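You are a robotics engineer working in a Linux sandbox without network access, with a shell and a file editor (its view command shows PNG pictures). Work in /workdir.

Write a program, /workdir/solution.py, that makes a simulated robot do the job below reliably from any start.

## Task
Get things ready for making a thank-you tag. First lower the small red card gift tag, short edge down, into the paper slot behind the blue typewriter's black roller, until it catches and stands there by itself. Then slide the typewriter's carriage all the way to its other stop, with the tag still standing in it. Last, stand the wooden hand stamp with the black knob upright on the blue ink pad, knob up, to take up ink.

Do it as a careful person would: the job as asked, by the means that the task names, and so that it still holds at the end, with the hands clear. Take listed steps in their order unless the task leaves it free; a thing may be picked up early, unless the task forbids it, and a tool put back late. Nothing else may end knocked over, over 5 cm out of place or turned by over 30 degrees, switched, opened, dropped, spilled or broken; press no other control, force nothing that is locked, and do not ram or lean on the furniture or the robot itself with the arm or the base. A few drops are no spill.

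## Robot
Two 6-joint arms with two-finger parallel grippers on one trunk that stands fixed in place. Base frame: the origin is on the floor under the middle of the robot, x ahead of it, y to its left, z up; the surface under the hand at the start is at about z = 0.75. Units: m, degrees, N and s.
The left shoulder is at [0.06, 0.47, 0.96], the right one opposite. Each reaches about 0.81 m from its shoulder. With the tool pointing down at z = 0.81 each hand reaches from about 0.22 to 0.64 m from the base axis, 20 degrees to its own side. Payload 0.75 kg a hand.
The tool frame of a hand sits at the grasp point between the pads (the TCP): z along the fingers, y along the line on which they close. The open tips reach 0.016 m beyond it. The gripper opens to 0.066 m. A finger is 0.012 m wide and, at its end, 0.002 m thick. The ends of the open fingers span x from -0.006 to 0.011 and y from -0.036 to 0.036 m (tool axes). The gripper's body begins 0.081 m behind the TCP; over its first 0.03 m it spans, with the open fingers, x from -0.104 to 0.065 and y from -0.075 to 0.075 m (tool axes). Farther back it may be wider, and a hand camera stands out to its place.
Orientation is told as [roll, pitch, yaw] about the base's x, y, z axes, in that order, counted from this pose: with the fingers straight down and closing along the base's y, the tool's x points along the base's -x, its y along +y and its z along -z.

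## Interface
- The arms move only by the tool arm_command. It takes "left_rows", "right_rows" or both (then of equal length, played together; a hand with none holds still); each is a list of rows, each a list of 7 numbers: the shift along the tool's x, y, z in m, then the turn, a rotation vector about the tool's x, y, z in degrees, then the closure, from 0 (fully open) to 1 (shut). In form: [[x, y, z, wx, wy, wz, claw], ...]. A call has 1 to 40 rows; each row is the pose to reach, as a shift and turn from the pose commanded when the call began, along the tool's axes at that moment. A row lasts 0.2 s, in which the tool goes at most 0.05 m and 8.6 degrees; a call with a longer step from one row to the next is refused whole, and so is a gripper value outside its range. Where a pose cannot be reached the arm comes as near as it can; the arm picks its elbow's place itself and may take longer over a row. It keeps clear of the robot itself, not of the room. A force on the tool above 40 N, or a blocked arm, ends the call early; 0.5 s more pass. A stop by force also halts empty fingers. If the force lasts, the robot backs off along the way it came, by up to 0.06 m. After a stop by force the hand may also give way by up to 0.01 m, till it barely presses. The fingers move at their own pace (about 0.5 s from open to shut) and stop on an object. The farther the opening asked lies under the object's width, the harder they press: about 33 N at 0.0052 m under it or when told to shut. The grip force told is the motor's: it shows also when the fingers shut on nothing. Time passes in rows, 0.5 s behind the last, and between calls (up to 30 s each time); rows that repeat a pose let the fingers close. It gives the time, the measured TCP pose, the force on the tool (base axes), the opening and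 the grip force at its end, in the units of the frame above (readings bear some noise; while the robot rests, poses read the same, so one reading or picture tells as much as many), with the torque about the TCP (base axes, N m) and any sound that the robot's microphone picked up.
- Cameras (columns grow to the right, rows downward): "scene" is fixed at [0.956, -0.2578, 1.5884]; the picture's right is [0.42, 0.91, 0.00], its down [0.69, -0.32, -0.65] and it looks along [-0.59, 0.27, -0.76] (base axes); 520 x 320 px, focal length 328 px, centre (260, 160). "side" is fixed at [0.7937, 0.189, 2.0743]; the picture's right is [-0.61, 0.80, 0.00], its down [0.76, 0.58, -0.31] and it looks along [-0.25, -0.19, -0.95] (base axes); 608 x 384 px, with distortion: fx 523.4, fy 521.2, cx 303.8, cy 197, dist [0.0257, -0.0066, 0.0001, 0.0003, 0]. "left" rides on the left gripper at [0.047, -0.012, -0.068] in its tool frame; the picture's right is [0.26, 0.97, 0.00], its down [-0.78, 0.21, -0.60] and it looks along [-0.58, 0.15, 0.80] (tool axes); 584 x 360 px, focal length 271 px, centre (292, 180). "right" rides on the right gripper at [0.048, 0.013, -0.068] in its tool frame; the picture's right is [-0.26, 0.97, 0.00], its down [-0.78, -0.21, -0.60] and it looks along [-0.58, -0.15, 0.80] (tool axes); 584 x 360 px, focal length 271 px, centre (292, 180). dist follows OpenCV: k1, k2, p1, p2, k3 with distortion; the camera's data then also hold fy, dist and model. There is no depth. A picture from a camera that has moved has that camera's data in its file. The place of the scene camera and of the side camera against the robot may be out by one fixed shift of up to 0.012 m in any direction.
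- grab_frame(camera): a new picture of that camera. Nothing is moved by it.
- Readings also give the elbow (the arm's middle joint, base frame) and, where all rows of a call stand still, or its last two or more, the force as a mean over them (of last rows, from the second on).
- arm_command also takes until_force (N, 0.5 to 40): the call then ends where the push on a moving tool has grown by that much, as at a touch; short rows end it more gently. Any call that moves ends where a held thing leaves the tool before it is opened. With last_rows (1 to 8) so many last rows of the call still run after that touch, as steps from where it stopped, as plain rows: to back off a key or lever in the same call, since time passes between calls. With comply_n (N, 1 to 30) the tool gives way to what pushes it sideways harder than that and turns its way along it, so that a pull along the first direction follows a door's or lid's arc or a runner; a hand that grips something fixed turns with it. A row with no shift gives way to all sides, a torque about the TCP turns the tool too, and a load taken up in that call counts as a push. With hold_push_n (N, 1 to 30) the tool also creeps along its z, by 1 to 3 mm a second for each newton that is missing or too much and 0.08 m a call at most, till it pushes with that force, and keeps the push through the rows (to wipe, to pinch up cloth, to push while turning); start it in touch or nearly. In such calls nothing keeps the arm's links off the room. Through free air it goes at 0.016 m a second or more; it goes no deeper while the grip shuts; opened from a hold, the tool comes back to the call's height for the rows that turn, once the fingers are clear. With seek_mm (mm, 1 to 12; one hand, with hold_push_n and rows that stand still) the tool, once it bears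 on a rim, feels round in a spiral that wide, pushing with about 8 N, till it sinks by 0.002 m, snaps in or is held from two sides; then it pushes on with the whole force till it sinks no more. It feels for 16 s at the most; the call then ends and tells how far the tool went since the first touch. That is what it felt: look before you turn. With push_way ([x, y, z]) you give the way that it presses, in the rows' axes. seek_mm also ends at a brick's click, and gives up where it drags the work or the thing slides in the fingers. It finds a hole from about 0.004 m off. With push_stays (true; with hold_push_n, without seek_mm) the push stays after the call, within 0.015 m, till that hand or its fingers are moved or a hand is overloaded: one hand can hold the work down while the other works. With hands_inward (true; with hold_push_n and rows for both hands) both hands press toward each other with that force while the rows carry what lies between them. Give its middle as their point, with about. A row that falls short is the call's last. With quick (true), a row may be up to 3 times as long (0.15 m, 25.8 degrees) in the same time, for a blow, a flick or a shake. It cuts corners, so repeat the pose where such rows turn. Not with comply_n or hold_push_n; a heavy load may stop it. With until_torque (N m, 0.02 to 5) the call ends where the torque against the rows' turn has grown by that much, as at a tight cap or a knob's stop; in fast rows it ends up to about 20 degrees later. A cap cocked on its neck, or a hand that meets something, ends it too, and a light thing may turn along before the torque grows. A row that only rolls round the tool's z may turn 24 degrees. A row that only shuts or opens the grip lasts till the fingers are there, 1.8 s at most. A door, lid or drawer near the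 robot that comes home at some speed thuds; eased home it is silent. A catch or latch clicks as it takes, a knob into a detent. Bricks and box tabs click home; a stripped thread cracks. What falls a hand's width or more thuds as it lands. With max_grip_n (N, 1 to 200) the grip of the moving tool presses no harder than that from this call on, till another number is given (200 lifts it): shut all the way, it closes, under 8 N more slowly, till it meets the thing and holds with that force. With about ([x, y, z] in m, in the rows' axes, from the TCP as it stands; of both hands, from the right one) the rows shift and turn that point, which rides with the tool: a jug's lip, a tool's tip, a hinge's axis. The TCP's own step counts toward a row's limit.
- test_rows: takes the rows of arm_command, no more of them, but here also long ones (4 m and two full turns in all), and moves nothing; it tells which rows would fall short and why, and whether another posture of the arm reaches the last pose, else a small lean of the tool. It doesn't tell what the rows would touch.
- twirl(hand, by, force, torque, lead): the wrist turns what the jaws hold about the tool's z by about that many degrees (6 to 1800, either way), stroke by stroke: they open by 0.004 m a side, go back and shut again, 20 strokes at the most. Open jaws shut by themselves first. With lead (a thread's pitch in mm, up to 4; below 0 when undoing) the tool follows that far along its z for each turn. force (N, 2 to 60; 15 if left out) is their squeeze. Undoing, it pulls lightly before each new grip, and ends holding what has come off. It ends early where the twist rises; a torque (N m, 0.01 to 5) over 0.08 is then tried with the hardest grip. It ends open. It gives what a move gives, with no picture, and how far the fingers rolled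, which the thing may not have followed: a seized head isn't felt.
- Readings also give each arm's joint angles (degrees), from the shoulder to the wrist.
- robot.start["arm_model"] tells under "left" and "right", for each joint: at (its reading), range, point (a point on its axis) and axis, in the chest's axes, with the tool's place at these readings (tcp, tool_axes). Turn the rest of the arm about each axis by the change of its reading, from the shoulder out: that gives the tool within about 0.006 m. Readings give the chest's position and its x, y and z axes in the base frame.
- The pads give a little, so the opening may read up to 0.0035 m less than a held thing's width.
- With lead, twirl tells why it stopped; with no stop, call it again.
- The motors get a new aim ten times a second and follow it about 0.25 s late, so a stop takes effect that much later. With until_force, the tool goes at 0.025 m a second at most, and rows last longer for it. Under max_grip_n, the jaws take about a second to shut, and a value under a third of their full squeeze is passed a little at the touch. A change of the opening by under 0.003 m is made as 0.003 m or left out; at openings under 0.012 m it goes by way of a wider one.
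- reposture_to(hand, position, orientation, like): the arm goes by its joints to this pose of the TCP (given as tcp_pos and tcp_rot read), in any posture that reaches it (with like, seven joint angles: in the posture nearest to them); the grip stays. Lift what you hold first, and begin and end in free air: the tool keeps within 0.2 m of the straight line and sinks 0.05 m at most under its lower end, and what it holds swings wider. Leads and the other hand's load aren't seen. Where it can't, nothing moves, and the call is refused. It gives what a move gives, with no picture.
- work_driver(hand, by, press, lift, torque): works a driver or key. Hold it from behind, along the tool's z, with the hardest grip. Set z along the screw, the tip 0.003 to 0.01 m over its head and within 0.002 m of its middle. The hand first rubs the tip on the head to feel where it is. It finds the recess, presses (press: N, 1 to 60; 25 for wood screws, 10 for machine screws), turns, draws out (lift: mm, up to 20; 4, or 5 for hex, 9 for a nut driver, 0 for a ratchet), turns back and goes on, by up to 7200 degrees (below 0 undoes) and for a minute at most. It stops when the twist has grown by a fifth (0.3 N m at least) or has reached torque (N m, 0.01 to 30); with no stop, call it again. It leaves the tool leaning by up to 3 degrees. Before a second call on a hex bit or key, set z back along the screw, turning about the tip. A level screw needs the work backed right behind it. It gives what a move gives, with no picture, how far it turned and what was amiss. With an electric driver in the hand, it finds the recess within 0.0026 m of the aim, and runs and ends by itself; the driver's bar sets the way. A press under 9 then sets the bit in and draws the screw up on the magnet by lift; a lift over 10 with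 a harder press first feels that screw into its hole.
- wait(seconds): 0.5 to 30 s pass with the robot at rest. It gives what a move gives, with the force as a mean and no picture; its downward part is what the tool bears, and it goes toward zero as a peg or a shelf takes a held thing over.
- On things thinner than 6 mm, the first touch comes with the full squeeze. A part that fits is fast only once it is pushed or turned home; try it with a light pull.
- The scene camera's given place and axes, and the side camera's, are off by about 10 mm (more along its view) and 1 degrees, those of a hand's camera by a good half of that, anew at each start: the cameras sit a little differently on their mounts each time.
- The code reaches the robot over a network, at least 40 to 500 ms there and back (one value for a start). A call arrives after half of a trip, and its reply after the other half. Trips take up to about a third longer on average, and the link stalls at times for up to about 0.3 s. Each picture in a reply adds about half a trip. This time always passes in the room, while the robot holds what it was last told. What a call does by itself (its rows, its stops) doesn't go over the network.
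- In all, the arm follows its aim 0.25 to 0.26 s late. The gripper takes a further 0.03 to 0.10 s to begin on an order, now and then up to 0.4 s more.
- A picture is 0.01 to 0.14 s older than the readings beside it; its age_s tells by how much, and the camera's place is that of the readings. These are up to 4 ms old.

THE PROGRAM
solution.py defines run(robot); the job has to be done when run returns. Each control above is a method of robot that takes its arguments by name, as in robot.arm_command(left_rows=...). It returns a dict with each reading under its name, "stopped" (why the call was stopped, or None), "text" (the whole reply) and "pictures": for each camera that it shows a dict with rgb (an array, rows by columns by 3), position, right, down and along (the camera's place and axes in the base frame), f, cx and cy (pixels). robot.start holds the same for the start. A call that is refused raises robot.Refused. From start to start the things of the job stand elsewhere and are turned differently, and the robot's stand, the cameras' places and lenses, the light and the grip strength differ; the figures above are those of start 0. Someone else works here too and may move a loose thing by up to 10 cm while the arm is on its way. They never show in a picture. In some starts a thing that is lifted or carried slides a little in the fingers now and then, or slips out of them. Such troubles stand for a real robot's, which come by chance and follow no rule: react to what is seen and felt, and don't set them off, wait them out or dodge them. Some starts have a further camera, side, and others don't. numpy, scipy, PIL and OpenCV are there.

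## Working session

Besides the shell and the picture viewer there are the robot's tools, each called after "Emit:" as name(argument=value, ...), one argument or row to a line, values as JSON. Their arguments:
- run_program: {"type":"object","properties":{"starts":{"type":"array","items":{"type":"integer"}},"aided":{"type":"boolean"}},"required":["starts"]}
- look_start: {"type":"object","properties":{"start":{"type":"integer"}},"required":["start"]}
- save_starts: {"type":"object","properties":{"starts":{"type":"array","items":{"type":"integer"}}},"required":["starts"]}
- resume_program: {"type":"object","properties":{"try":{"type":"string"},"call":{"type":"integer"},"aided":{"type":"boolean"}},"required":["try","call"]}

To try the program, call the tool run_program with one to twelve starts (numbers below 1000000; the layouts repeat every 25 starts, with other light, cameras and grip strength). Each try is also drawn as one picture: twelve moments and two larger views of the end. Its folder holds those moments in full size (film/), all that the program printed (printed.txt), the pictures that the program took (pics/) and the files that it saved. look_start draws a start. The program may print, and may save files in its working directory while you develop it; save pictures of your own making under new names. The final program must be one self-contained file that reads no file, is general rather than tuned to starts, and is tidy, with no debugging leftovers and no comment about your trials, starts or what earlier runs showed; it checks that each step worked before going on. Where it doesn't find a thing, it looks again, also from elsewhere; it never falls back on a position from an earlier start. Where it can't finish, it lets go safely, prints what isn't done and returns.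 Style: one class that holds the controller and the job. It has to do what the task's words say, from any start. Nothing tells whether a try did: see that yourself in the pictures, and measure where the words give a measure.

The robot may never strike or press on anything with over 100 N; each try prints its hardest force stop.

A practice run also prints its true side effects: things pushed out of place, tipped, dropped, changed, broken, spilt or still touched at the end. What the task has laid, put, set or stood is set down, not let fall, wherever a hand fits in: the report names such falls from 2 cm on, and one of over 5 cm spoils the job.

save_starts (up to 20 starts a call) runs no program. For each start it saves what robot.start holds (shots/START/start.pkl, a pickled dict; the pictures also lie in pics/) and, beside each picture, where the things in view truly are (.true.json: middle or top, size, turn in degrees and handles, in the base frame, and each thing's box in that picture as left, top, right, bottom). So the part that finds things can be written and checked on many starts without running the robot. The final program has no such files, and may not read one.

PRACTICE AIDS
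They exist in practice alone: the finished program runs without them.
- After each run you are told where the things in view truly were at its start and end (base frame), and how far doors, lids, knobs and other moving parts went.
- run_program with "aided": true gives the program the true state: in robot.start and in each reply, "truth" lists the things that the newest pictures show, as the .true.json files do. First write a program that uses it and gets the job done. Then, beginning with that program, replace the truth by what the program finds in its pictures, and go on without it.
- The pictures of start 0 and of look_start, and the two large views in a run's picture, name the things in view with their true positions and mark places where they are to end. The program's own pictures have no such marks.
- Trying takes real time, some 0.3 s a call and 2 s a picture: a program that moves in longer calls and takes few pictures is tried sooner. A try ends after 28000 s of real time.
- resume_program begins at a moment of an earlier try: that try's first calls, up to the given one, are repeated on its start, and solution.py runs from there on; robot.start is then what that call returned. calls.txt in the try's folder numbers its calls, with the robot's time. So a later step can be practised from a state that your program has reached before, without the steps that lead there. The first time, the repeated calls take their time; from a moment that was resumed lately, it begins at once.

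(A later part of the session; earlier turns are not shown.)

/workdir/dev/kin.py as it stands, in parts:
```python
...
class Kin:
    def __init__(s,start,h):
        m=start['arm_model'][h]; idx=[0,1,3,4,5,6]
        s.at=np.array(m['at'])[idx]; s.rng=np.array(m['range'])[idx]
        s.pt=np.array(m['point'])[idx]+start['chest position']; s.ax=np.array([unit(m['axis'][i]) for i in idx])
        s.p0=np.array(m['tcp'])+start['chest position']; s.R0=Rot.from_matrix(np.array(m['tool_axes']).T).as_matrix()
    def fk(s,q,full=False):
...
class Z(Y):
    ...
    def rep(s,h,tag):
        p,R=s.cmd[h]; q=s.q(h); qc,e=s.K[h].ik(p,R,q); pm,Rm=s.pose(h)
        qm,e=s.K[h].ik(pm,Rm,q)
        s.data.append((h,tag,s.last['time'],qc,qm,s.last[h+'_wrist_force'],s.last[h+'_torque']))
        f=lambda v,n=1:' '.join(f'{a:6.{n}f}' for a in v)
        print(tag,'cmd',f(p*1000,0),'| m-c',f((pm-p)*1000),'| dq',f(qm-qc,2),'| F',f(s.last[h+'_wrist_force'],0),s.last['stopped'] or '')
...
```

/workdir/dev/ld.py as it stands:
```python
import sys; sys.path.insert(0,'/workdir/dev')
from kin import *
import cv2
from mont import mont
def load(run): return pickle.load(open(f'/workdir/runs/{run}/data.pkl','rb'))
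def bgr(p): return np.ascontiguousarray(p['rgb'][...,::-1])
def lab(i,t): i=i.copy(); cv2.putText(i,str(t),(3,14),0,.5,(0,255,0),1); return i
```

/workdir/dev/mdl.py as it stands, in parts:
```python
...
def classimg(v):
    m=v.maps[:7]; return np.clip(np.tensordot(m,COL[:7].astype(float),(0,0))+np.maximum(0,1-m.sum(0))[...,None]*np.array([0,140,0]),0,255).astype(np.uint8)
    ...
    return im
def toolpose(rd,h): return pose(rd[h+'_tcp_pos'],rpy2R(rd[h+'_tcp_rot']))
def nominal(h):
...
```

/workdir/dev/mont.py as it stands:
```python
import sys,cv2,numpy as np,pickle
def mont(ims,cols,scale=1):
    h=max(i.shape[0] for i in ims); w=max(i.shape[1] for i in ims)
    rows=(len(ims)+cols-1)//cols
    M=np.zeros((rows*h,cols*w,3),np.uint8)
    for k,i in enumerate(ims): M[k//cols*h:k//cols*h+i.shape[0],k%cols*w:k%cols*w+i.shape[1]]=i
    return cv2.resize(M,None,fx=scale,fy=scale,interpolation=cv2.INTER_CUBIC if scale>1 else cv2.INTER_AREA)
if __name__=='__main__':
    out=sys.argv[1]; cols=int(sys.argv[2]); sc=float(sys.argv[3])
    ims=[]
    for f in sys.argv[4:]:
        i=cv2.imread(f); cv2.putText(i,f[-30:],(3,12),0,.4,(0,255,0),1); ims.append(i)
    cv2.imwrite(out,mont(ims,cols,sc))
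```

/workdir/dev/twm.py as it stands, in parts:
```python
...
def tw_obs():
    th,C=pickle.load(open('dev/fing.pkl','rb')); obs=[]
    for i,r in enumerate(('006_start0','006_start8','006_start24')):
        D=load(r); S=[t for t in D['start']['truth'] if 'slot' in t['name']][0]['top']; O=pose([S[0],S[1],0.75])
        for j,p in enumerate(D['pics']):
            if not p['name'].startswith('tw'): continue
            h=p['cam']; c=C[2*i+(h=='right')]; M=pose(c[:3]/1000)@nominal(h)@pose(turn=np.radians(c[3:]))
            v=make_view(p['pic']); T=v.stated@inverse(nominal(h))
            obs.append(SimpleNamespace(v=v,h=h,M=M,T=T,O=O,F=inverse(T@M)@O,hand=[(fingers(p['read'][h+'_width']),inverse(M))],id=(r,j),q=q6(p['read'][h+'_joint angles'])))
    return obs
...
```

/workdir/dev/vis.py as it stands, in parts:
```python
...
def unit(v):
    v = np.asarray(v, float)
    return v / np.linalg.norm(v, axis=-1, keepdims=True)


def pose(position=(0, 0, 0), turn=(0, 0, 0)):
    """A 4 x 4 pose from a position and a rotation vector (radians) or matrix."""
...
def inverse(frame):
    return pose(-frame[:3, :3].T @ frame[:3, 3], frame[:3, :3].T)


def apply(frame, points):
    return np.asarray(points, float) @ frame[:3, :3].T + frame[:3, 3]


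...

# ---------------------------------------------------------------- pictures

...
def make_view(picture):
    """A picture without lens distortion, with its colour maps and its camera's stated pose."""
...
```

View /workdir/view/b.png

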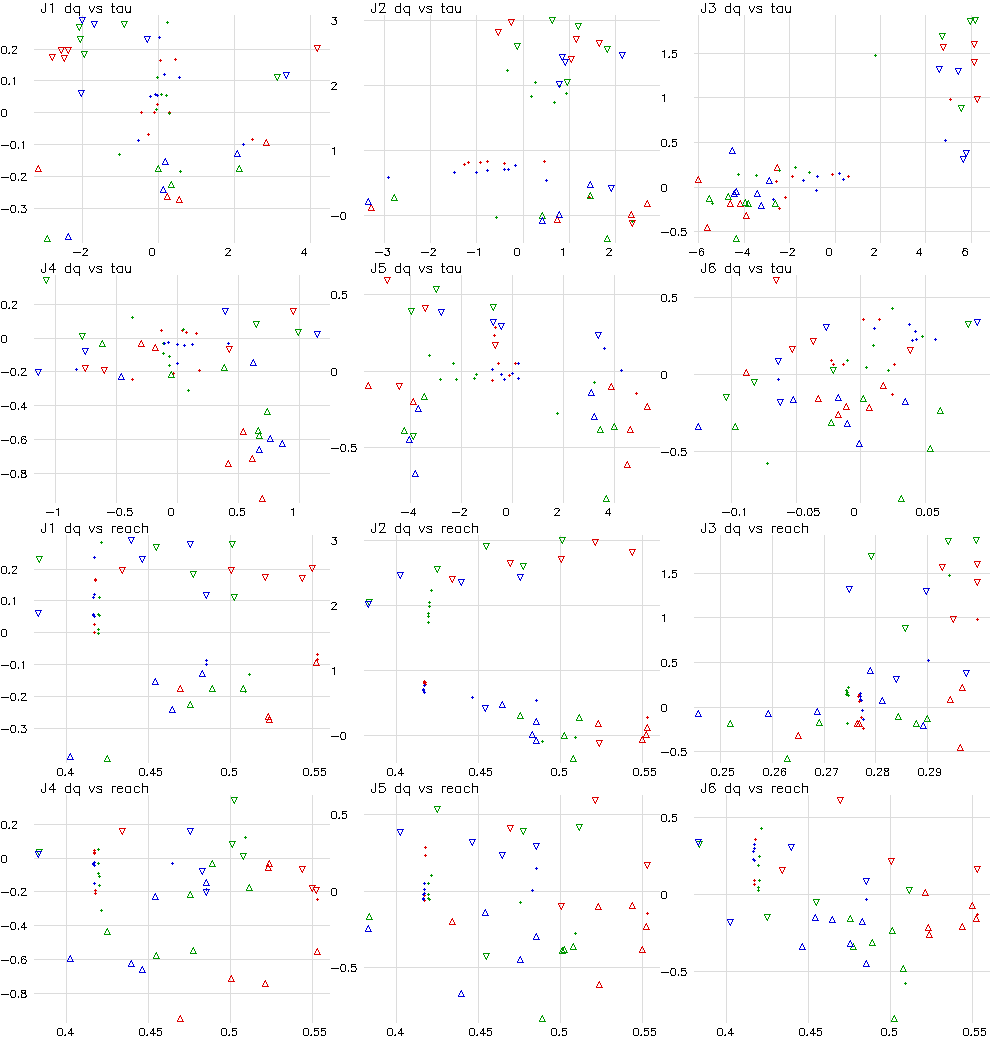

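```bash
mkdir -p /workdir/src; cd /workdir; cat > src/ctl.py <<'E'
import sys; sys.path.insert(0,'/workdir/dev')
from vis import *
HANDS=("left","right")
DOWN=np.diag([-1.,1,-1])
JOINTS=[0,1,3,4,5,6]
PLAY=np.array([[-0.2,0.1,-0.15,-0.5,-0.3,-0.2],[0.2,2.3,1.3,0.0,0.3,0.2]])

def turn_of(frame):
    return Rotation.from_matrix(frame[:3, :3]).as_rotvec()

def aiming(position, along, closing):
    z = unit(along); x = unit(np.cross(closing, z))
    return pose(position, np.column_stack([x, np.cross(z, x), z]))

def between(a, b, share):
    return pose(a[:3, 3] + share * (b[:3, 3] - a[:3, 3]), a[:3, :3] @ cv2.Rodrigues(share * turn_of(inverse(a) @ b))[0])

def gap(a, b):
    return np.linalg.norm(a[:3, 3] - b[:3, 3]), np.degrees(np.linalg.norm(turn_of(inverse(a) @ b)))

def make_arm(model, chest):
    return SimpleNamespace(at=np.array(model["at"])[JOINTS], limits=np.array(model["range"])[JOINTS].T,
                           points=apply(chest, model["point"])[JOINTS], axes=unit(np.array(model["axis"])[JOINTS]) @ chest[:3, :3].T,
                           tool=chest @ pose(model["tcp"], Rotation.from_matrix(np.array(model["tool_axes"]).T).as_matrix()))

def forward(arm, angles):
    frame, points, axes = np.eye(4), [], []
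    for point, axis, angle in zip(arm.points, arm.axes, np.radians(angles - arm.at)):
        points.append(apply(frame, point)); axes.append(frame[:3, :3] @ axis)
        turn = cv2.Rodrigues(axis * angle)[0]
        frame = frame @ pose(point - turn @ point, turn)
    return frame @ arm.tool, np.array(points), np.array(axes)

def solve(arm, goal, angles):
    for _ in range(60):
        tool, points, axes = forward(arm, angles)
        miss = np.r_[goal[:3, 3] - tool[:3, 3], 0.2 * cv2.Rodrigues(goal[:3, :3] @ tool[:3, :3].T)[0].ravel()]
        if np.linalg.norm(miss) < 2e-5:
            break
        slopes = np.vstack([np.cross(axes, tool[:3, 3] - points).T, 0.2 * axes.T])
        step = np.degrees(np.linalg.solve(slopes.T @ slopes + 1e-5 * np.eye(6), slopes.T @ miss))
        angles = np.clip(angles + step * min(1, 20 / np.abs(step).max()), *arm.limits)
    return angles, np.linalg.norm(miss)

class Ctl:
    def __init__(self, robot):
        self.robot = robot; start = robot.start
        chest = pose(start["chest position"], Rotation.from_matrix(np.array(start["chest axes"]).T).as_matrix())
        self.arms = {h: make_arm(start["arm_model"][h], chest) for h in HANDS}
        self.note(start); self.pics=[]
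        for arm in self.arms.values():
            arm.aim, arm.play, arm.claw = arm.angles.copy(), PLAY.copy(), 0.0
    def note(self, reply):
        self.reply = reply
        for hand, arm in self.arms.items():
            turn = Rotation.from_euler("xyz", reply[hand + "_tcp_rot"], degrees=True).as_matrix() @ DOWN
            arm.read = pose(reply[hand + "_tcp_pos"], turn)
            arm.angles = solve(arm, arm.read, np.array(reply[hand + "_joint angles"])[JOINTS])[0]
    def swing(self, hand, goal, like=None):
        arm = self.arms[hand]
        angles, miss = solve(arm, goal, arm.angles if like is None else np.array(like,float))
        assert miss<1e-3,(miss,angles)
        rpy = Rotation.from_matrix(goal[:3, :3] @ DOWN).as_euler("xyz", degrees=True)
        self.note(self.robot.reposture_to(hand=hand, position=goal[:3, 3].tolist(), orientation=rpy.tolist(), like=np.insert(angles, 2, 0).tolist()))
        arm.aim = angles
        self.rep(hand,goal,'swing')
    def send(self, hand, aims, **options):
        arm = self.arms[hand]
        steps, last = [], arm.aim
        for aim in aims:
            far, turn = gap(forward(arm, last)[0], forward(arm, aim)[0])
            steps += list(np.linspace(last, aim, int(max(far / 0.045, turn / 7.5)) + 2)[1:]); last = aim
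        for first in range(0, len(steps), 40):
            origin = inverse(forward(arm, arm.aim)[0])
            frames = [origin @ forward(arm, aim)[0] for aim in steps[first:first + 40]]
            rows = [[*map(float, f[:3, 3]), *map(float, np.degrees(turn_of(f))), arm.claw] for f in frames]
            self.note(self.robot.arm_command(**{hand + "_rows": rows}, **options))
            arm.aim = steps[first + len(rows) - 1]
            if self.reply["stopped"]: print('STOP',self.reply['text']); break
    def glide(self, hand, goal, pace=0.03, learn=True, **options):
        arm = self.arms[hand]
        far, turn = gap(arm.read, goal)
        count = int(max(far / pace, turn / (pace * 220))) + 1
        angles, lag, aims, way = arm.angles, arm.angles - arm.aim, [], np.zeros(6)
        mark = angles; run=np.zeros(6)
        for k in range(1, count + 1):
            angles, miss = solve(arm, between(arm.read, goal, k / count), angles)
            assert miss<1e-3,(miss,angles)
            moved = np.abs(angles - mark) > 0.08
            way = np.where(moved, np.sign(angles - mark), way)
            mark = np.where(moved, angles, mark)
            lag = np.where(moved, np.where(way > 0, *arm.play), lag)
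            aims.append(angles - lag)
        before = arm.angles
        self.send(hand, aims, **options)
        lag = arm.angles - arm.aim
        if learn:
            for j in range(6):
                if way[j]:
                    side = int(way[j] < 0)
                    arm.play[side, j] += 0.8*(lag[j] - arm.play[side, j])
        self.rep(hand,goal,'glide',way)
    def move(self, hand, goal, within=0.001, tries=4, **options):
        for _ in range(tries):
            self.glide(hand, goal, **options)
            far, turn = gap(self.arms[hand].read, goal)
            if far + turn * 0.001 < within: break
    def grip(self, hand, width, **options):
        arm=self.arms[hand]; arm.claw=float(np.clip(1-width/0.066,0,1)); self.send(hand,[arm.aim]*3,**options)
    def rep(self,h,goal,tag,way=None):
        arm=self.arms[h]; f=lambda v,n=1:' '.join(f'{a:5.{n}f}' for a in v)
        print(h[0],tag,f(goal[:3,3]*1000,0),'| e',f((arm.read-goal)[:3,3]*1000),f'{gap(arm.read,goal)[1]:.1f}','| lag',f(arm.angles-arm.aim,2),'' if way is None else ''.join('-0+'[int(w)+1] for w in way),'| F',f(self.reply[h+'_wrist_force'],0),f"t {self.reply['time']:.0f}")
    def pic(s,c,name=''):
        p=s.robot.grab_frame(camera=c)['pictures'][c]
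        s.pics.append(dict(cam=c,name=name,pic=p,read={k:v for k,v in s.reply.items() if k not in('pictures','text')})); return p
    def save(s):
        import pickle
        pickle.dump(dict(pics=s.pics,start={k:v for k,v in s.robot.start.items() if k!='pictures'}),open('data.pkl','wb'))
E
cat > solution.py <<'E'
import sys; sys.path.insert(0,'/workdir/src')
from ctl import *
def run(robot):
    x=Ctl(robot)
    T={t['name']:t for t in robot.start['truth']}
    S=np.array(T['typewriter paper slot']['top']); G=np.array(T['gift tag']['centre']); ST=np.array(T['thanks stamp']['centre']); PD=np.array(T['blue ink pad']['centre'])
    def sph(az,tilt): az,tilt=np.radians([az,tilt]); return np.array([np.cos(az)*np.sin(tilt),np.sin(az)*np.sin(tilt),-np.cos(tilt)])
    def eye(h,target,dist,z,y):
        R=aiming([0,0,0],z,y); d=R[:3,:3]@unit([-0.35,-0.05 if h=='right' else 0.05,1]); return pose(target-d*dist-R[:3,:3]@[0.0475,0.0127*(1 if h=='right' else -1),-0.067],R[:3,:3])
    try:
        x.swing('left',aiming([0.36,0.52,0.95],sph(180,15),[0,1,0])); x.pic('left','fingers')
        x.swing('right',aiming([0.42,-0.42,0.95],sph(180,15),[0,1,0]),[10,10,100,0,70,10]); x.pic('right','fingers')
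        h='right'
        x.move(h,eye(h,G,0.17,sph(180,10),[0,1,0]),tries=1); x.pic(h,'tag')
        x.move(h,eye(h,G,0.17,sph(90,20),[1,0,0]),tries=1); x.pic(h,'tag')
        x.move(h,pose([0.42,-0.42,1.0],x.arms[h].read[:3,:3]),tries=1)
        z=sph(30,70); x.swing(h,aiming(G-z*0.16+[0,0,0.07],z,[0,0,1]),[9,30,136,-21,-70,91]); x.pic(h,'tag')
        z=sph(30,78)
        x.move(h,aiming(G-z*0.14+[0,0,0.02],z,[0,0,1])); x.pic(h,'tag')
        x.move(h,aiming(G-z*0.11+[0,0,0.01],z,[0,0,1])); x.pic(h,'tag')
        for d in([0,0,0.003],[0.003,0,0],[0,0,-0.003],[-0.003,0,0],[0,0.003,0]):
            x.move(h,pose(x.arms[h].read[:3,3]+d,x.arms[h].read[:3,:3]))
        h='left'
        for tg,name in((ST,'stamp'),(PD,'pad')):
            for dist,z,y in((0.2,sph(0,5),[0,1,0]),(0.18,sph(-90,25),[1,0,0]),(0.17,sph(-90,55),[1,0,0]),(0.17,sph(-30,50),[0.5,0.87,0])):
                try:
                    x.move(h,eye(h,tg+[0,0,0.02],dist,z,y),tries=1); x.pic(h,name)
                except AssertionError as e: print('skip',e)
            x.move(h,pose(x.arms[h].read[:3,3]+[0,0,0.08],x.arms[h].read[:3,:3]),tries=1)
    finally: x.save()
E
```

```text
(no output)
```

Emit:
run_program(
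  starts=[8,4,0],
  aided=true,
)

```text
start 8: the program ran to its end; ended at 71 s after 57 calls; force stops 0; side effects: typewriter carriage was not taken as far as it goes; picture: runs/007_start8/film.png
truly, at the start (base frame, m): gift tag middle [0.53, -0.33, 0.819], turned -90.0 degrees; typewriter paper slot top [0.486, -0.05, 0.833], turned -90.0 degrees; typewriter carriage middle [0.469, -0.048, 0.846], slid to 0.0 (shut 0.0, open 0.09); thanks stamp middle [0.333, 0.181, 0.784], turned -110.0 degrees; blue ink pad middle [0.519, 0.255, 0.757], turned -25.0 degrees; digit 6 key middle [0.328, -0.05, 0.819], slid to -0.0 (shut 0.0, open 0.009); digit 7 key middle [0.328, -0.073, 0.819], slid to -0.0 (shut 0.0, open 0.009); digit 5 key middle [0.328, -0.028, 0.819], slid to -0.0 (shut 0.0, open 0.009); digit 8 key middle [0.328, -0.095, 0.819], slid to -0.0 (shut 0.0, open 0.009); digit 4 key middle [0.328, -0.005, 0.819], slid to -0.0 (shut 0.0, open 0.009); digit 9 key middle [0.328, -0.118, 0.819], slid to -0.0 (shut 0.0, open 0.009); letter y key middle [0.307, -0.061, 0.81], slid to -0.0 (shut 0.0, open 0.009); letter t key middle [0.307, -0.039, 0.81], slid to -0.0 (shut 0.0, open 0.009); letter u key middle [0.307, -0.084, 0.81], slid to -0.0 (shut 0.0, open 0.009); letter r key middle [0.307, -0.016, 0.81], slid to -0.0 (shut 0.0, open 0.009); letter i key middle [0.307, -0.106, 0.81], slid to -0.0 (shut 0.0, open 0.009)
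truly, at the end (base frame, m): gift tag middle [0.53, -0.33, 0.819], turned -90.0 degrees; typewriter paper slot top [0.486, -0.05, 0.833], turned -90.0 degrees; typewriter carriage middle [0.469, -0.048, 0.846], slid to 0.0 (shut 0.0, open 0.09); thanks stamp middle [0.333, 0.181, 0.784], turned -110.0 degrees; blue ink pad middle [0.519, 0.255, 0.757], turned -25.0 degrees; gum arabic pot middle [0.53, -0.33, 0.784], turned -90.0 degrees; digit 1 key middle [0.328, 0.062, 0.819], slid to -0.0 (shut 0.0, open 0.009); digit 0 key middle [0.328, -0.14, 0.819], slid to -0.0 (shut 0.0, open 0.009); letter p key middle [0.307, -0.151, 0.81], slid to -0.0 (shut 0.0, open 0.009); digit 2 key middle [0.328, 0.04, 0.819], slid to -0.0 (shut 0.0, open 0.009); letter q key middle [0.307, 0.051, 0.81], slid to -0.0 (shut 0.0, open 0.009); letter o key middle [0.307, -0.129, 0.81], slid to -0.0 (shut 0.0, open 0.009); digit 9 key middle [0.328, -0.118, 0.819], slid to -0.0 (shut 0.0, open 0.009); letter l key middle [0.286, -0.14, 0.801], slid to -0.0 (shut 0.0, open 0.009); digit 3 key middle [0.328, 0.017, 0.819], slid to -0.0 (shut 0.0, open 0.009); letter w key middle [0.307, 0.029, 0.81], slid to -0.0 (shut 0.0, open 0.009)
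truly, parts that move: typewriter carriage slides from 0 (shut) to 90 (open) mm: 0 at the start, 0 to 0 on the way, 0 at the end; digit 6 key slides from 0 (shut) to 9 (open) mm: -0 at the start, -0 to -0 on the way, -0 at the end; digit 7 key slides from 0 (shut) to 9 (open) mm: -0 at the start, -0 to -0 on the way, -0 at the end; digit 5 key slides from 0 (shut) to 9 (open) mm: -0 at the start, -0 to -0 on the way, -0 at the end; digit 8 key slides from 0 (shut) to 9 (open) mm: -0 at the start, -0 to -0 on the way, -0 at the end; digit 4 key slides from 0 (shut) to 9 (open) mm: -0 at the start, -0 to -0 on the way, -0 at the end; digit 9 key slides from 0 (shut) to 9 (open) mm: -0 at the start, -0 to -0 on the way, -0 at the end; letter y key slides from 0 (shut) to 9 (open) mm: -0 at the start, -0 to -0 on the way, -0 at the end
.17 -0.36 -0.19 -0+-++ | F     7     2   -17 t 36
r glide   438  -384   851 | e  -0.6  -0.8   0.1 0.3 | lag  0.24  1.82 -0.32  0.24 -0.07  0.13 00+0+- | F     6     0   -18 t 37
r glide   435  -385   851 | e   0.7  -0.7  -0.9 0.5 | lag  0.02  1.61 -0.56 -0.17  0.91  0.43 00+0-- | F     9     1   -15 t 38
r glide   435  -385   851 | e   0.3  -1.3   0.6 0.3 | lag -0.42  0.31 -0.63 -0.76  0.43  0.46 ++++-- | F     6     2     7 t 39
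r glide   435  -385   851 | e  -0.4  -0.3  -0.7 0.6 | lag -0.03  1.78 -0.39  0.08  0.28  0.31 +-+++- | F     6    -2   -16 t 40
r glide   435  -385   851 | e   2.3  -1.6   1.3 0.3 | lag  0.13  0.03  0.43  0.24  0.84  0.08 -+---+ | F    -7     3    12 t 41
r glide   437  -383   853 | e   0.8  -0.5   0.3 0.3 | lag -0.17  0.24  0.30 -0.03  0.48  0.04 +00+00 | F    -4    -2     9 t 42
r glide   437  -383   853 | e   0.7  -0.1  -0.5 0.3 | lag -0.17  2.06 -0.60  0.02  0.03  0.31 0-+0+0 | F     6     1   -16 t 43
r glide   437  -383   853 | e  -1.0   0.4  -0.9 0.3 | lag -0.31  2.16 -0.53 -0.43 -0.00  0.35 0-+0+- | F     8    -1   -15 t 44
r glide   437  -383   853 | e  -0.9   0.3  -0.1 0.4 | lag -0.18  2.06 -0.39 -0.19  0.05  0.02 +-0+00 | F     4     1   -17 t 45
l glide   304   184   923 | e  -0.6  -2.2   1.5 0.6 | lag -0.03 -0.14  1.32  0.22 -0.07 -0.16 ++---+ | F    -7    10    -0 t 48
l glide   337   235   892 | e   4.4  -2.8   1.6 0.5 | lag  0.21  0.36  0.42 -0.37 -0.30  0.55 -+-++- | F   -12     4    -1 t 52
l glide   338   262   850 | e   0.8  -0.1   1.0 0.6 | lag  0.30 -0.06 -0.01 -0.07 -0.63  0.05 -++++- | F     2    -2     6 t 54
skip (np.float64(0.003353988973744896), array([  43.29365294,    0.6766123 ,  157.92809923,  172.29224848,
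         30.19390579, -175.        ]))
l glide   338   262   932 | e  -0.3   0.2   2.9 0.6 | lag  0.23  1.65  0.84  0.41 -0.58 -0.39 0---++ | F    -1     0    -9 t 56
l glide   490   258   896 | e  -1.3   2.2  -1.7 0.6 | lag -0.13  0.09  0.96  0.08 -0.26 -0.27 ++--++ | F   -14     8    -2 t 60
l glide   523   309   865 | e  -0.2   1.7  -1.1 0.4 | lag  0.11  0.16  0.97 -0.23 -0.24  0.33 -+-++- | F   -17     2     1 t 64
l glide   524   336   823 | e   0.6   0.3  -0.9 0.7 | lag  0.27  0.10  0.84 -0.68 -0.65  0.26 -+-++- | F   -15    -2     4 t 66
l glide   455   298   830 | e   2.9  -0.5  -0.9 0.3 | lag -0.18  2.29 -0.61 -0.54  0.03 -0.08 +-++-- | F    11    -2   -10 t 69
l glide   458   297   910 | e   1.8  -1.6   5.9 0.9 | lag -0.01  1.62  0.30 -2.74 -0.50  3.57 0----+ | F     1     4    -7 t 71

start 4: the program ran to its end; ended at 62 s after 49 calls; force stops 0; side effects: typewriter carriage was not taken as far as it goes; picture: runs/007_start4/film.png
truly, at the start (base frame, m): gift tag middle [0.53, -0.33, 0.819], turned -90.0 degrees; typewriter paper slot top [0.486, -0.05, 0.833], turned -90.0 degrees; typewriter carriage middle [0.469, -0.048, 0.846], slid to 0.0 (shut 0.0, open 0.09); thanks stamp middle [0.325, 0.329, 0.784], turned -9.0 degrees; blue ink pad middle [0.612, 0.247, 0.757], turned -18.0 degrees; digit 6 key middle [0.328, -0.05, 0.819], slid to -0.0 (shut 0.0, open 0.009); digit 7 key middle [0.328, -0.073, 0.819], slid to -0.0 (shut 0.0, open 0.009); digit 5 key middle [0.328, -0.028, 0.819], slid to -0.0 (shut 0.0, open 0.009); digit 8 key middle [0.328, -0.095, 0.819], slid to -0.0 (shut 0.0, open 0.009); digit 4 key middle [0.328, -0.005, 0.819], slid to -0.0 (shut 0.0, open 0.009); digit 9 key middle [0.328, -0.118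, 0.819], slid to -0.0 (shut 0.0, open 0.009); letter y key middle [0.307, -0.061, 0.81], slid to -0.0 (shut 0.0, open 0.009); letter t key middle [0.307, -0.039, 0.81], slid to -0.0 (shut 0.0, open 0.009); digit 3 key middle [0.328, 0.017, 0.819], slid to -0.0 (shut 0.0, open 0.009); letter u key middle [0.307, -0.084, 0.81], slid to -0.0 (shut 0.0, open 0.009); letter r key middle [0.307, -0.016, 0.81], slid to -0.0 (shut 0.0, open 0.009)
truly, at the end (base frame, m): gift tag middle [0.53, -0.33, 0.819], turned -90.0 degrees; typewriter paper slot top [0.486, -0.05, 0.833], turned -90.0 degrees; typewriter carriage middle [0.469, -0.048, 0.846], slid to 0.0 (shut 0.0, open 0.09); thanks stamp middle [0.325, 0.329, 0.784], turned -9.0 degrees; blue ink pad middle [0.612, 0.247, 0.757], turned -18.0 degrees; gum arabic pot middle [0.53, -0.33, 0.784], turned -90.0 degrees; digit 8 key middle [0.328, -0.095, 0.819], slid to -0.0 (shut 0.0, open 0.009); digit 1 key middle [0.328, 0.062, 0.819], slid to -0.0 (shut 0.0, open 0.009); digit 2 key middle [0.328, 0.04, 0.819], slid to -0.0 (shut 0.0, open 0.009); letter j key middle [0.286, -0.095, 0.801], slid to -0.0 (shut 0.0, open 0.009); letter u key middle [0.307, -0.084, 0.81], slid to -0.0 (shut 0.0, open 0.009); digit 7 key middle [0.328, -0.073, 0.819], slid to -0.0 (shut 0.0, open 0.009); letter q key middle [0.307, 0.051, 0.81], slid to -0.0 (shut 0.0, open 0.009); typewriter middle [0.365, -0.05, 0.796], turned -90.0 degrees; digit 3 key middle [0.328, 0.017, 0.819], slid to -0.0 (shut 0.0, open 0.009); letter h key middle [0.286, -0.073, 0.801], slid to -0.0 (shut 0.0, open 0.009)
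truly, parts that move: typewriter carriage slides from 0 (shut) to 90 (open) mm: 0 at the start, 0 to 0 on the way, 0 at the end; digit 6 key slides from 0 (shut) to 9 (open) mm: -0 at the start, -0 to -0 on the way, -0 at the end; digit 7 key slides from 0 (shut) to 9 (open) mm: -0 at the start, -0 to -0 on the way, -0 at the end; digit 5 key slides from 0 (shut) to 9 (open) mm: -0 at the start, -0 to -0 on the way, -0 at the end; digit 8 key slides from 0 (shut) to 9 (open) mm: -0 at the start, -0 to -0 on the way, -0 at the end; digit 4 key slides from 0 (shut) to 9 (open) mm: -0 at the start, -0 to -0 on the way, -0 at the end; digit 9 key slides from 0 (shut) to 9 (open) mm: -0 at the start, -0 to -0 on the way, -0 at the end; letter y key slides from 0 (shut) to 9 (open) mm: -0 at the start, -0 to -0 on the way, -0 at the end
.08 -0.12  0.58  0.28  0.26  0.06 0+-0-0 | F    -6    -2     8 t 26
r glide   440  -385   855 | e   0.7  -0.4  -0.4 0.1 | lag  0.06  0.06  0.46  0.36  0.25  0.08 0+0--- | F    -5    -1     9 t 27
r glide   441  -385   852 | e   0.9  -2.0  -0.7 0.5 | lag -0.08  0.04  0.54  0.06  0.49  0.20 0+-+-- | F    -6    -1    10 t 28
r glide   441  -385   852 | e   0.2   0.5   0.0 0.3 | lag -0.23  0.14  0.38 -0.11  0.38  0.32 +00--- | F    -4    -0    10 t 29
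r glide   438  -385   852 | e   0.4   0.6   0.5 0.4 | lag -0.06  0.29 -0.27  0.12  0.02  0.03 00+0-- | F     6     0     2 t 30
r glide   438  -385   852 | e   0.0  -1.2   0.8 0.3 | lag  0.15  1.68 -0.13  0.18  0.08 -0.03 --0-++ | F     5    -0   -16 t 30
r glide   438  -385   852 | e  -0.8   0.2  -0.3 0.1 | lag -0.23  0.02  0.66  0.02  0.12 -0.08 ++--+0 | F    -6    -1    10 t 31
r glide   438  -385   852 | e  -0.2   0.5  -0.9 0.2 | lag -0.24  0.18  0.57 -0.21  0.15 -0.12 00-+00 | F    -6    -1     8 t 32
r glide   438  -381   851 | e   0.7  -0.8   0.2 0.1 | lag -0.45  0.22  0.43 -0.40  0.12 -0.06 +00+00 | F    -7    -2     6 t 33
r glide   438  -381   851 | e   0.1   0.6  -0.2 0.2 | lag -0.10  0.28 -0.22  0.14  0.06 -0.02 +0++00 | F     5    -3     2 t 34
l glide   296   332   923 | e  -0.1   0.9   4.6 1.0 | lag -0.51  1.12  0.04  0.26  0.32 -0.30 +-+--+ | F    11    -6     1 t 36
l glide   329   383   892 | e   3.6  -0.9   3.5 0.9 | lag  0.26 -0.24  0.90 -0.20 -0.42  0.49 -+-++- | F    -9    -1    -2 t 40
l glide   330   410   850 | e   2.3   1.5   0.0 0.6 | lag  0.19 -0.16  0.60 -0.35 -0.54  0.30 -+-++- | F    -8    -5     4 t 42
l glide   261   372   857 | e   2.1  -0.8   2.2 1.1 | lag -0.96  1.01 -0.35 -1.82  0.16  0.47 +-++-- | F    10     1   -10 t 45
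l glide   263   371   940 | e  -3.6  -3.9  -0.1 1.2 | lag  0.21  0.41  0.99  0.15 -0.33 -0.11 0---++ | F     4    -7   -10 t 48
l glide   583   250   896 | e  -3.2  -4.0  -4.5 1.6 | lag  0.16 -0.08  1.60  0.04 -0.82 -0.18 -+-+++ | F   -21     9    -2 t 51
l glide   616   301   865 | e  -0.0   0.7  -2.1 0.1 | lag  0.13  0.04  1.58 -0.35 -0.89  0.22 -+-++- | F   -26     3    -1 t 55
l glide   617   328   823 | e  -0.3  -0.0   0.3 0.4 | lag  0.16 -0.05  1.56 -0.47 -0.79  0.02 -+-++- | F   -22    -3     5 t 57
l glide   548   290   830 | e  -7.1  -4.3 -17.0 2.4 | lag -0.26  2.35 -0.33 -2.14  0.01  1.51 +-++-- | F    11    -2    -9 t 60
l glide   541   285   893 | e   3.1  -4.4   3.1 1.0 | lag -0.07  2.27  0.84  2.05  0.47 -1.37 0----+ | F     1    -1    -5 t 62

start 0: the program ran to its end; ended at 48 s after 46 calls; force stops 0; side effects: typewriter carriage was not taken as far as it goes; picture: runs/007_start0/film.png
truly, at the start (base frame, m): gift tag middle [0.58, -0.33, 0.819], turned -90.0 degrees; typewriter paper slot top [0.536, -0.05, 0.833], turned -90.0 degrees; typewriter carriage middle [0.519, -0.048, 0.846], slid to 0.0 (shut 0.0, open 0.09); thanks stamp middle [0.274, 0.17, 0.784], turned 156.0 degrees; blue ink pad middle [0.665, 0.217, 0.757], turned 18.0 degrees; digit 1 key middle [0.378, 0.062, 0.819], slid to -0.0 (shut 0.0, open 0.009); digit 2 key middle [0.378, 0.04, 0.819], slid to -0.0 (shut 0.0, open 0.009); letter q key middle [0.357, 0.051, 0.81], slid to -0.0 (shut 0.0, open 0.009); letter w key middle [0.357, 0.029, 0.81], slid to -0.0 (shut 0.0, open 0.009); digit 3 key middle [0.378, 0.017, 0.819], slid to -0.0 (shut 0.0, open 0.009); letter a key middle [0.336, 0.04, 0.801], slid to -0.0 (shut 0.0, open 0.009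); letter e key middle [0.357, 0.006, 0.81], slid to -0.0 (shut 0.0, open 0.009); letter s key middle [0.336, 0.017, 0.801], slid to -0.0 (shut 0.0, open 0.009); digit 4 key middle [0.378, -0.005, 0.819], slid to -0.0 (shut 0.0, open 0.009); digit 8 key middle [0.378, -0.095, 0.819], slid to -0.0 (shut 0.0, open 0.009); digit 7 key middle [0.378, -0.073, 0.819], slid to -0.0 (shut 0.0, open 0.009)
truly, at the end (base frame, m): gift tag middle [0.58, -0.33, 0.819], turned -90.0 degrees; typewriter paper slot top [0.536, -0.05, 0.833], turned -90.0 degrees; typewriter carriage middle [0.519, -0.048, 0.846], slid to 0.0 (shut 0.0, open 0.09); thanks stamp middle [0.274, 0.17, 0.784], turned 156.0 degrees; blue ink pad middle [0.665, 0.217, 0.757], turned 18.0 degrees; gum arabic pot middle [0.58, -0.33, 0.784], turned -90.0 degrees; digit 0 key middle [0.378, -0.14, 0.819], slid to -0.0 (shut 0.0, open 0.009); letter p key middle [0.357, -0.151, 0.81], slid to -0.0 (shut 0.0, open 0.009); digit 9 key middle [0.378, -0.118, 0.819], slid to -0.0 (shut 0.0, open 0.009); letter o key middle [0.357, -0.129, 0.81], slid to -0.0 (shut 0.0, open 0.009); letter l key middle [0.336, -0.14, 0.801], slid to -0.0 (shut 0.0, open 0.009); digit 1 key middle [0.378, 0.062, 0.819], slid to -0.0 (shut 0.0, open 0.009); digit 2 key middle [0.378, 0.04, 0.819], slid to -0.0 (shut 0.0, open 0.009); letter i key middle [0.357, -0.106, 0.81], slid to -0.0 (shut 0.0, open 0.009); digit 8 key middle [0.378, -0.095, 0.819], slid to -0.0 (shut 0.0, open 0.009); letter k key middle [0.336, -0.118, 0.801], slid to -0.0 (shut 0.0, open 0.009)
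truly, parts that move: typewriter carriage slides from 0 (shut) to 90 (open) mm: 0 at the start, 0 to 0 on the way, 0 at the end; digit 1 key slides from 0 (shut) to 9 (open) mm: -0 at the start, -0 to -0 on the way, -0 at the end; digit 2 key slides from 0 (shut) to 9 (open) mm: -0 at the start, -0 to -0 on the way, -0 at the end; letter q key slides from 0 (shut) to 9 (open) mm: -0 at the start, -0 to -0 on the way, -0 at the end; letter w key slides from 0 (shut) to 9 (open) mm: -0 at the start, -0 to -0 on the way, -0 at the end; digit 3 key slides from 0 (shut) to 9 (open) mm: -0 at the start, -0 to -0 on the way, -0 at the end; letter a key slides from 0 (shut) to 9 (open) mm: -0 at the start, -0 to -0 on the way, -0 at the end; letter e key slides from 0 (shut) to 9 (open) mm: -0 at the start, -0 to -0 on the way, -0 at the end
  0     9 t 27
r glide   490  -385   855 | e  -0.3  -1.6  -2.0 0.7 | lag  0.02  2.13 -0.21  0.11  0.10  0.39 0-+-+- | F     8    -0   -14 t 28
r glide   490  -385   855 | e   0.6   0.8   1.5 0.3 | lag -0.02  1.96  0.65  0.12  0.26  0.27 +0---- | F    -4    -1    -7 t 28
r glide   490  -384   853 | e   1.0  -0.1   1.0 0.3 | lag -0.00  0.07  0.53 -0.10  0.37  0.11 0+-+-- | F    -9    -0     9 t 29
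r glide   490  -384   853 | e   0.3   0.1   0.0 0.3 | lag -0.02  0.12 -0.32 -0.19  0.39  0.05 0++0-+ | F     4     2     6 t 30
r glide   488  -384   853 | e   0.0   0.1   0.0 0.2 | lag -0.01  2.05 -0.31 -0.26  0.55  0.41 0-+0-- | F     9    -1   -14 t 31
r glide   488  -381   853 | e  -0.3  -0.6   0.7 0.1 | lag -0.19  1.95 -0.22 -0.24  0.44  0.38 +00+0- | F     7    -2   -14 t 31
r glide   488  -381   853 | e  -0.6  -0.3  -0.2 0.3 | lag -0.18  0.05  0.70 -0.17  0.05  0.03 ++-++0 | F    -8    -2     9 t 32
r glide   488  -381   853 | e  -0.7   0.8  -0.8 0.2 | lag  0.02  0.05  0.79  0.06  0.17 -0.22 00-00+ | F    -9    -2     8 t 33
r glide   488  -381   853 | e   1.2   0.5   0.2 0.2 | lag  0.23  0.21  0.52  0.22  0.39 -0.16 -0---+ | F    -7     2     9 t 34
l glide   245   173   923 | e   1.2  -2.7   3.3 0.8 | lag -0.38 -0.09  0.83  0.45  0.24 -0.45 ++---+ | F    -6    12    -2 t 37
l glide   278   224   892 | e  -0.3   0.1   0.4 0.4 | lag  0.25 -0.20 -0.08 -0.59 -0.32  0.70 -++++- | F     0    -2     6 t 40
l glide   279   251   850 | e   1.7  -0.6   0.3 0.6 | lag  0.46 -0.31 -0.27 -0.35 -0.71  0.44 -++++- | F     3    -2     6 t 42
skip (np.float64(0.009454695090350223), array([  53.06245278,   -2.3031745 ,  163.66956354,  175.        ,
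         33.24571083, -175.        ]))
l glide   280   251   931 | e   1.6   0.2   3.2 0.5 | lag  0.34  1.79  0.69  0.19 -0.58 -0.06 0---++ | F     0    -2   -11 t 43
skip (np.float64(0.021867193401375124), array([ 24.09029122,  70.        ,   2.        ,  -2.00013486,
       102.4463206 ,  23.5491057 ]))
skip (np.float64(0.02141489719117344), array([ 10.63568722,  60.43114665,  30.0207117 ,  23.78771111,
        83.33965573, -81.00102036]))
skip (np.float64(0.014557475637036186), array([  0.75305164,  70.        ,  17.48539283,  54.90506653,
        86.34132361, -93.88799458]))
l glide   601   260   830 | e  -3.0  -0.9  -5.4 0.4 | lag -0.10  0.09  1.15  2.07  0.29 -2.46 ++-+-+ | F   -11     6     8 t 46
l glide   598   259   905 | e  -0.8  -0.8  -6.2 2.5 | lag -0.07  2.55  0.98  0.49 -0.37  0.11 0---++ | F    -1    -2    -6 t 48
```

```bash
cd /workdir; python -c "
import sys; sys.path.insert(0,'dev')
from ld import *
D=load('007_start4')
cv2.imwrite('view/a.png',mont([lab(bgr(p['pic']),i) for i,p in enumerate(D['pics']) if 2<=i<14],3,0.9))
"; cat runs/007_start4/printed.txt | head -30
```

```text
l swing   360   520   950 | e   0.3  -1.5   0.5 0.4 | lag  0.29  0.24 -0.33 -0.00  0.50  0.18  | F     2    -0     6 t 2
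r swing   420  -420   950 | e   0.1   0.5 -12.9 2.1 | lag  0.24  2.19 -0.23 -0.30  0.10  0.47  | F    17     3    -1 t 4
r glide   538  -335   912 | e   0.2   1.4  -0.3 0.3 | lag -0.18  0.17  1.22 -0.19 -0.38 -0.07 ++-+++ | F   -22    -6    -2 t 6
r glide   525  -354   910 | e  -0.4  -0.5  -1.9 0.2 | lag  0.23  2.36  0.08 -0.42  0.04 -0.21 --++-+ | F    20     2    -2 t 10
r glide   420  -420  1000 | e   0.7   0.0   3.8 0.5 | lag  0.21  2.02 -0.30  0.01 -0.19  0.32 --+-+- | F    15    -0     2 t 12
r swing   400  -405   944 | e   0.7  -0.5   0.1 0.3 | lag  0.14 -0.13 -0.12  0.16  0.50 -0.03  | F     2     3     7 t 16
r glide   411  -398   868 | e   4.9  -1.1   3.6 1.0 | lag  0.06 -0.71  0.64  0.13  1.06  0.28 ++-+-- | F    -6    -2     9 t 18
r glide   411  -398   868 | e  -0.4  -0.1  -0.4 0.3 | lag  0.41 -0.41 -0.06  0.55  0.64  0.09 -++--0 | F     5     1     7 t 18
r glide   437  -384   852 | e   0.1  -0.7  -3.2 0.2 | lag -0.26  0.35  0.50 -0.30 -0.58 -0.37 ++-+++ | F    -7    -1     8 t 20
r glide   437  -384   852 | e   1.5  -0.8  -0.3 0.2 | lag -0.30  1.99 -0.35 -0.29 -0.01 -0.13 +-++++ | F     6    -2   -16 t 21
r glide   437  -384   852 | e   0.4   0.3   2.1 0.7 | lag -0.07  0.17 -0.21  0.19  0.04  0.03 +++0-- | F     6    -2     6 t 22
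r glide   437  -384   852 | e   0.2  -0.7   0.0 0.2 | lag  0.23  0.26  0.53  0.39 -0.26 -0.10 -0--++ | F    -7     2     6 t 23
r glide   437  -384   855 | e   0.0  -0.5   0.2 0.2 | lag  0.12  1.76 -0.21  0.25  0.15  0.01 0-+-++ | F     5     1   -15 t 24
r glide   440  -385   855 | e  -0.3  -0.2   1.0 0.1 | lag  0.07  1.48  0.66  0.20  0.20 -0.02 00-0++ | F    -5     2    -6 t 25
r glide   440  -385   855 | e   0.9  -0.3   1.8 0.2 | lag  0.08 -0.12  0.58  0.28  0.26  0.06 0+-0-0 | F    -6    -2     8 t 26
r glide   440  -385   855 | e   0.7  -0.4  -0.4 0.1 | lag  0.06  0.06  0.46  0.36  0.25  0.08 0+0--- | F    -5    -1     9 t 27
r glide   441  -385   852 | e   0.9  -2.0  -0.7 0.5 | lag -0.08  0.04  0.54  0.06  0.49  0.20 0+-+-- | F    -6    -1    10 t 28
r glide   441  -385   852 | e   0.2   0.5   0.0 0.3 | lag -0.23  0.14  0.38 -0.11  0.38  0.32 +00--- | F    -4    -0    10 t 29
r glide   438  -385   852 | e   0.4   0.6   0.5 0.4 | lag -0.06  0.29 -0.27  0.12  0.02  0.03 00+0-- | F     6     0     2 t 30
r glide   438  -385   852 | e   0.0  -1.2   0.8 0.3 | lag  0.15  1.68 -0.13  0.18  0.08 -0.03 --0-++ | F     5    -0   -16 t 30
r glide   438  -385   852 | e  -0.8   0.2  -0.3 0.1 | lag -0.23  0.02  0.66  0.02  0.12 -0.08 ++--+0 | F    -6    -1    10 t 31
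r glide   438  -385   852 | e  -0.2   0.5  -0.9 0.2 | lag -0.24  0.18  0.57 -0.21  0.15 -0.12 00-+00 | F    -6    -1     8 t 32
r glide   438  -381   851 | e   0.7  -0.8   0.2 0.1 | lag -0.45  0.22  0.43 -0.40  0.12 -0.06 +00+00 | F    -7    -2     6 t 33
r glide   438  -381   851 | e   0.1   0.6  -0.2 0.2 | lag -0.10  0.28 -0.22  0.14  0.06 -0.02 +0++00 | F     5    -3     2 t 34
l glide   296   332   923 | e  -0.1   0.9   4.6 1.0 | lag -0.51  1.12  0.04  0.26  0.32 -0.30 +-+--+ | F    11    -6     1 t 36
l glide   329   383   892 | e   3.6  -0.9   3.5 0.9 | lag  0.26 -0.24  0.90 -0.20 -0.42  0.49 -+-++- | F    -9    -1    -2 t 40
l glide   330   410   850 | e   2.3   1.5   0.0 0.6 | lag  0.19 -0.16  0.60 -0.35 -0.54  0.30 -+-++- | F    -8    -5     4 t 42
l glide   261   372   857 | e   2.1  -0.8   2.2 1.1 | lag -0.96  1.01 -0.35 -1.82  0.16  0.47 +-++-- | F    10     1   -10 t 45
l glide   263   371   940 | e  -3.6  -3.9  -0.1 1.2 | lag  0.21  0.41  0.99  0.15 -0.33 -0.11 0---++ | F     4    -7   -10 t 48
l glide   583   250   896 | e  -3.2  -4.0  -4.5 1.6 | lag  0.16 -0.08  1.60  0.04 -0.82 -0.18 -+-+++ | F   -21     9    -2 t 51
```

View /workdir/view/a.png

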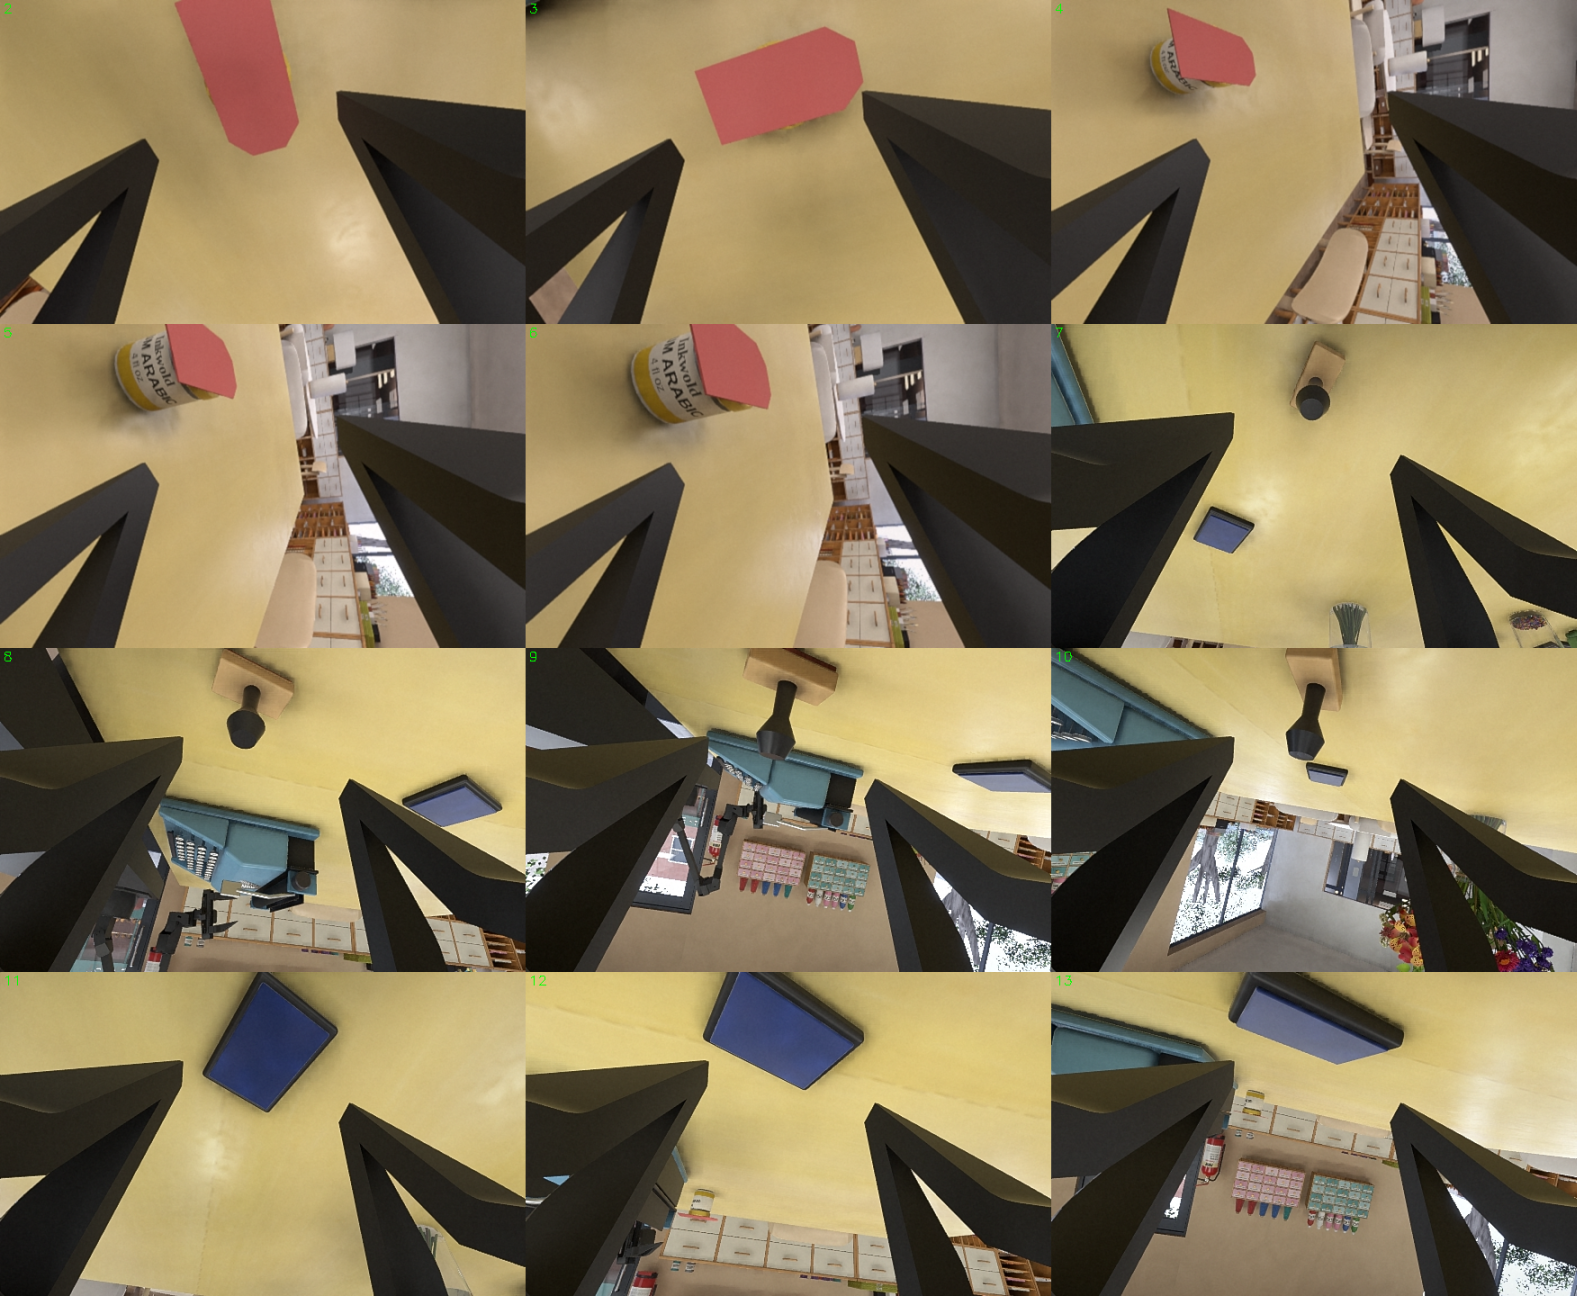

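```bash
cd /workdir; python - <<'E'
import sys; sys.path.insert(0,'dev')
from mdl import *
ims=[]
for r,j,bx in(('007_start4',9,(190,0,370,140)),('007_start4',10,(190,0,370,140)),('007_start8',9,(190,0,370,140)),('007_start0',9,(190,0,370,140)),('007_start4',13,(190,0,400,140)),('007_start0',6,(110,0,300,140))):
    p=load(r)['pics'][j]['pic']; v=make_view(p)
    c=lambda i:cv2.resize(i[bx[1]:bx[3],bx[0]:bx[2]],None,fx=2.5,fy=2.5,interpolation=cv2.INTER_CUBIC)
    ims.append(np.vstack([c((255*(bgr(p)/255)**.7).astype(np.uint8)),c(classimg(v))]))
cv2.imwrite('view/a.png',mont(ims,3))
E
```

```text
(no output)
```

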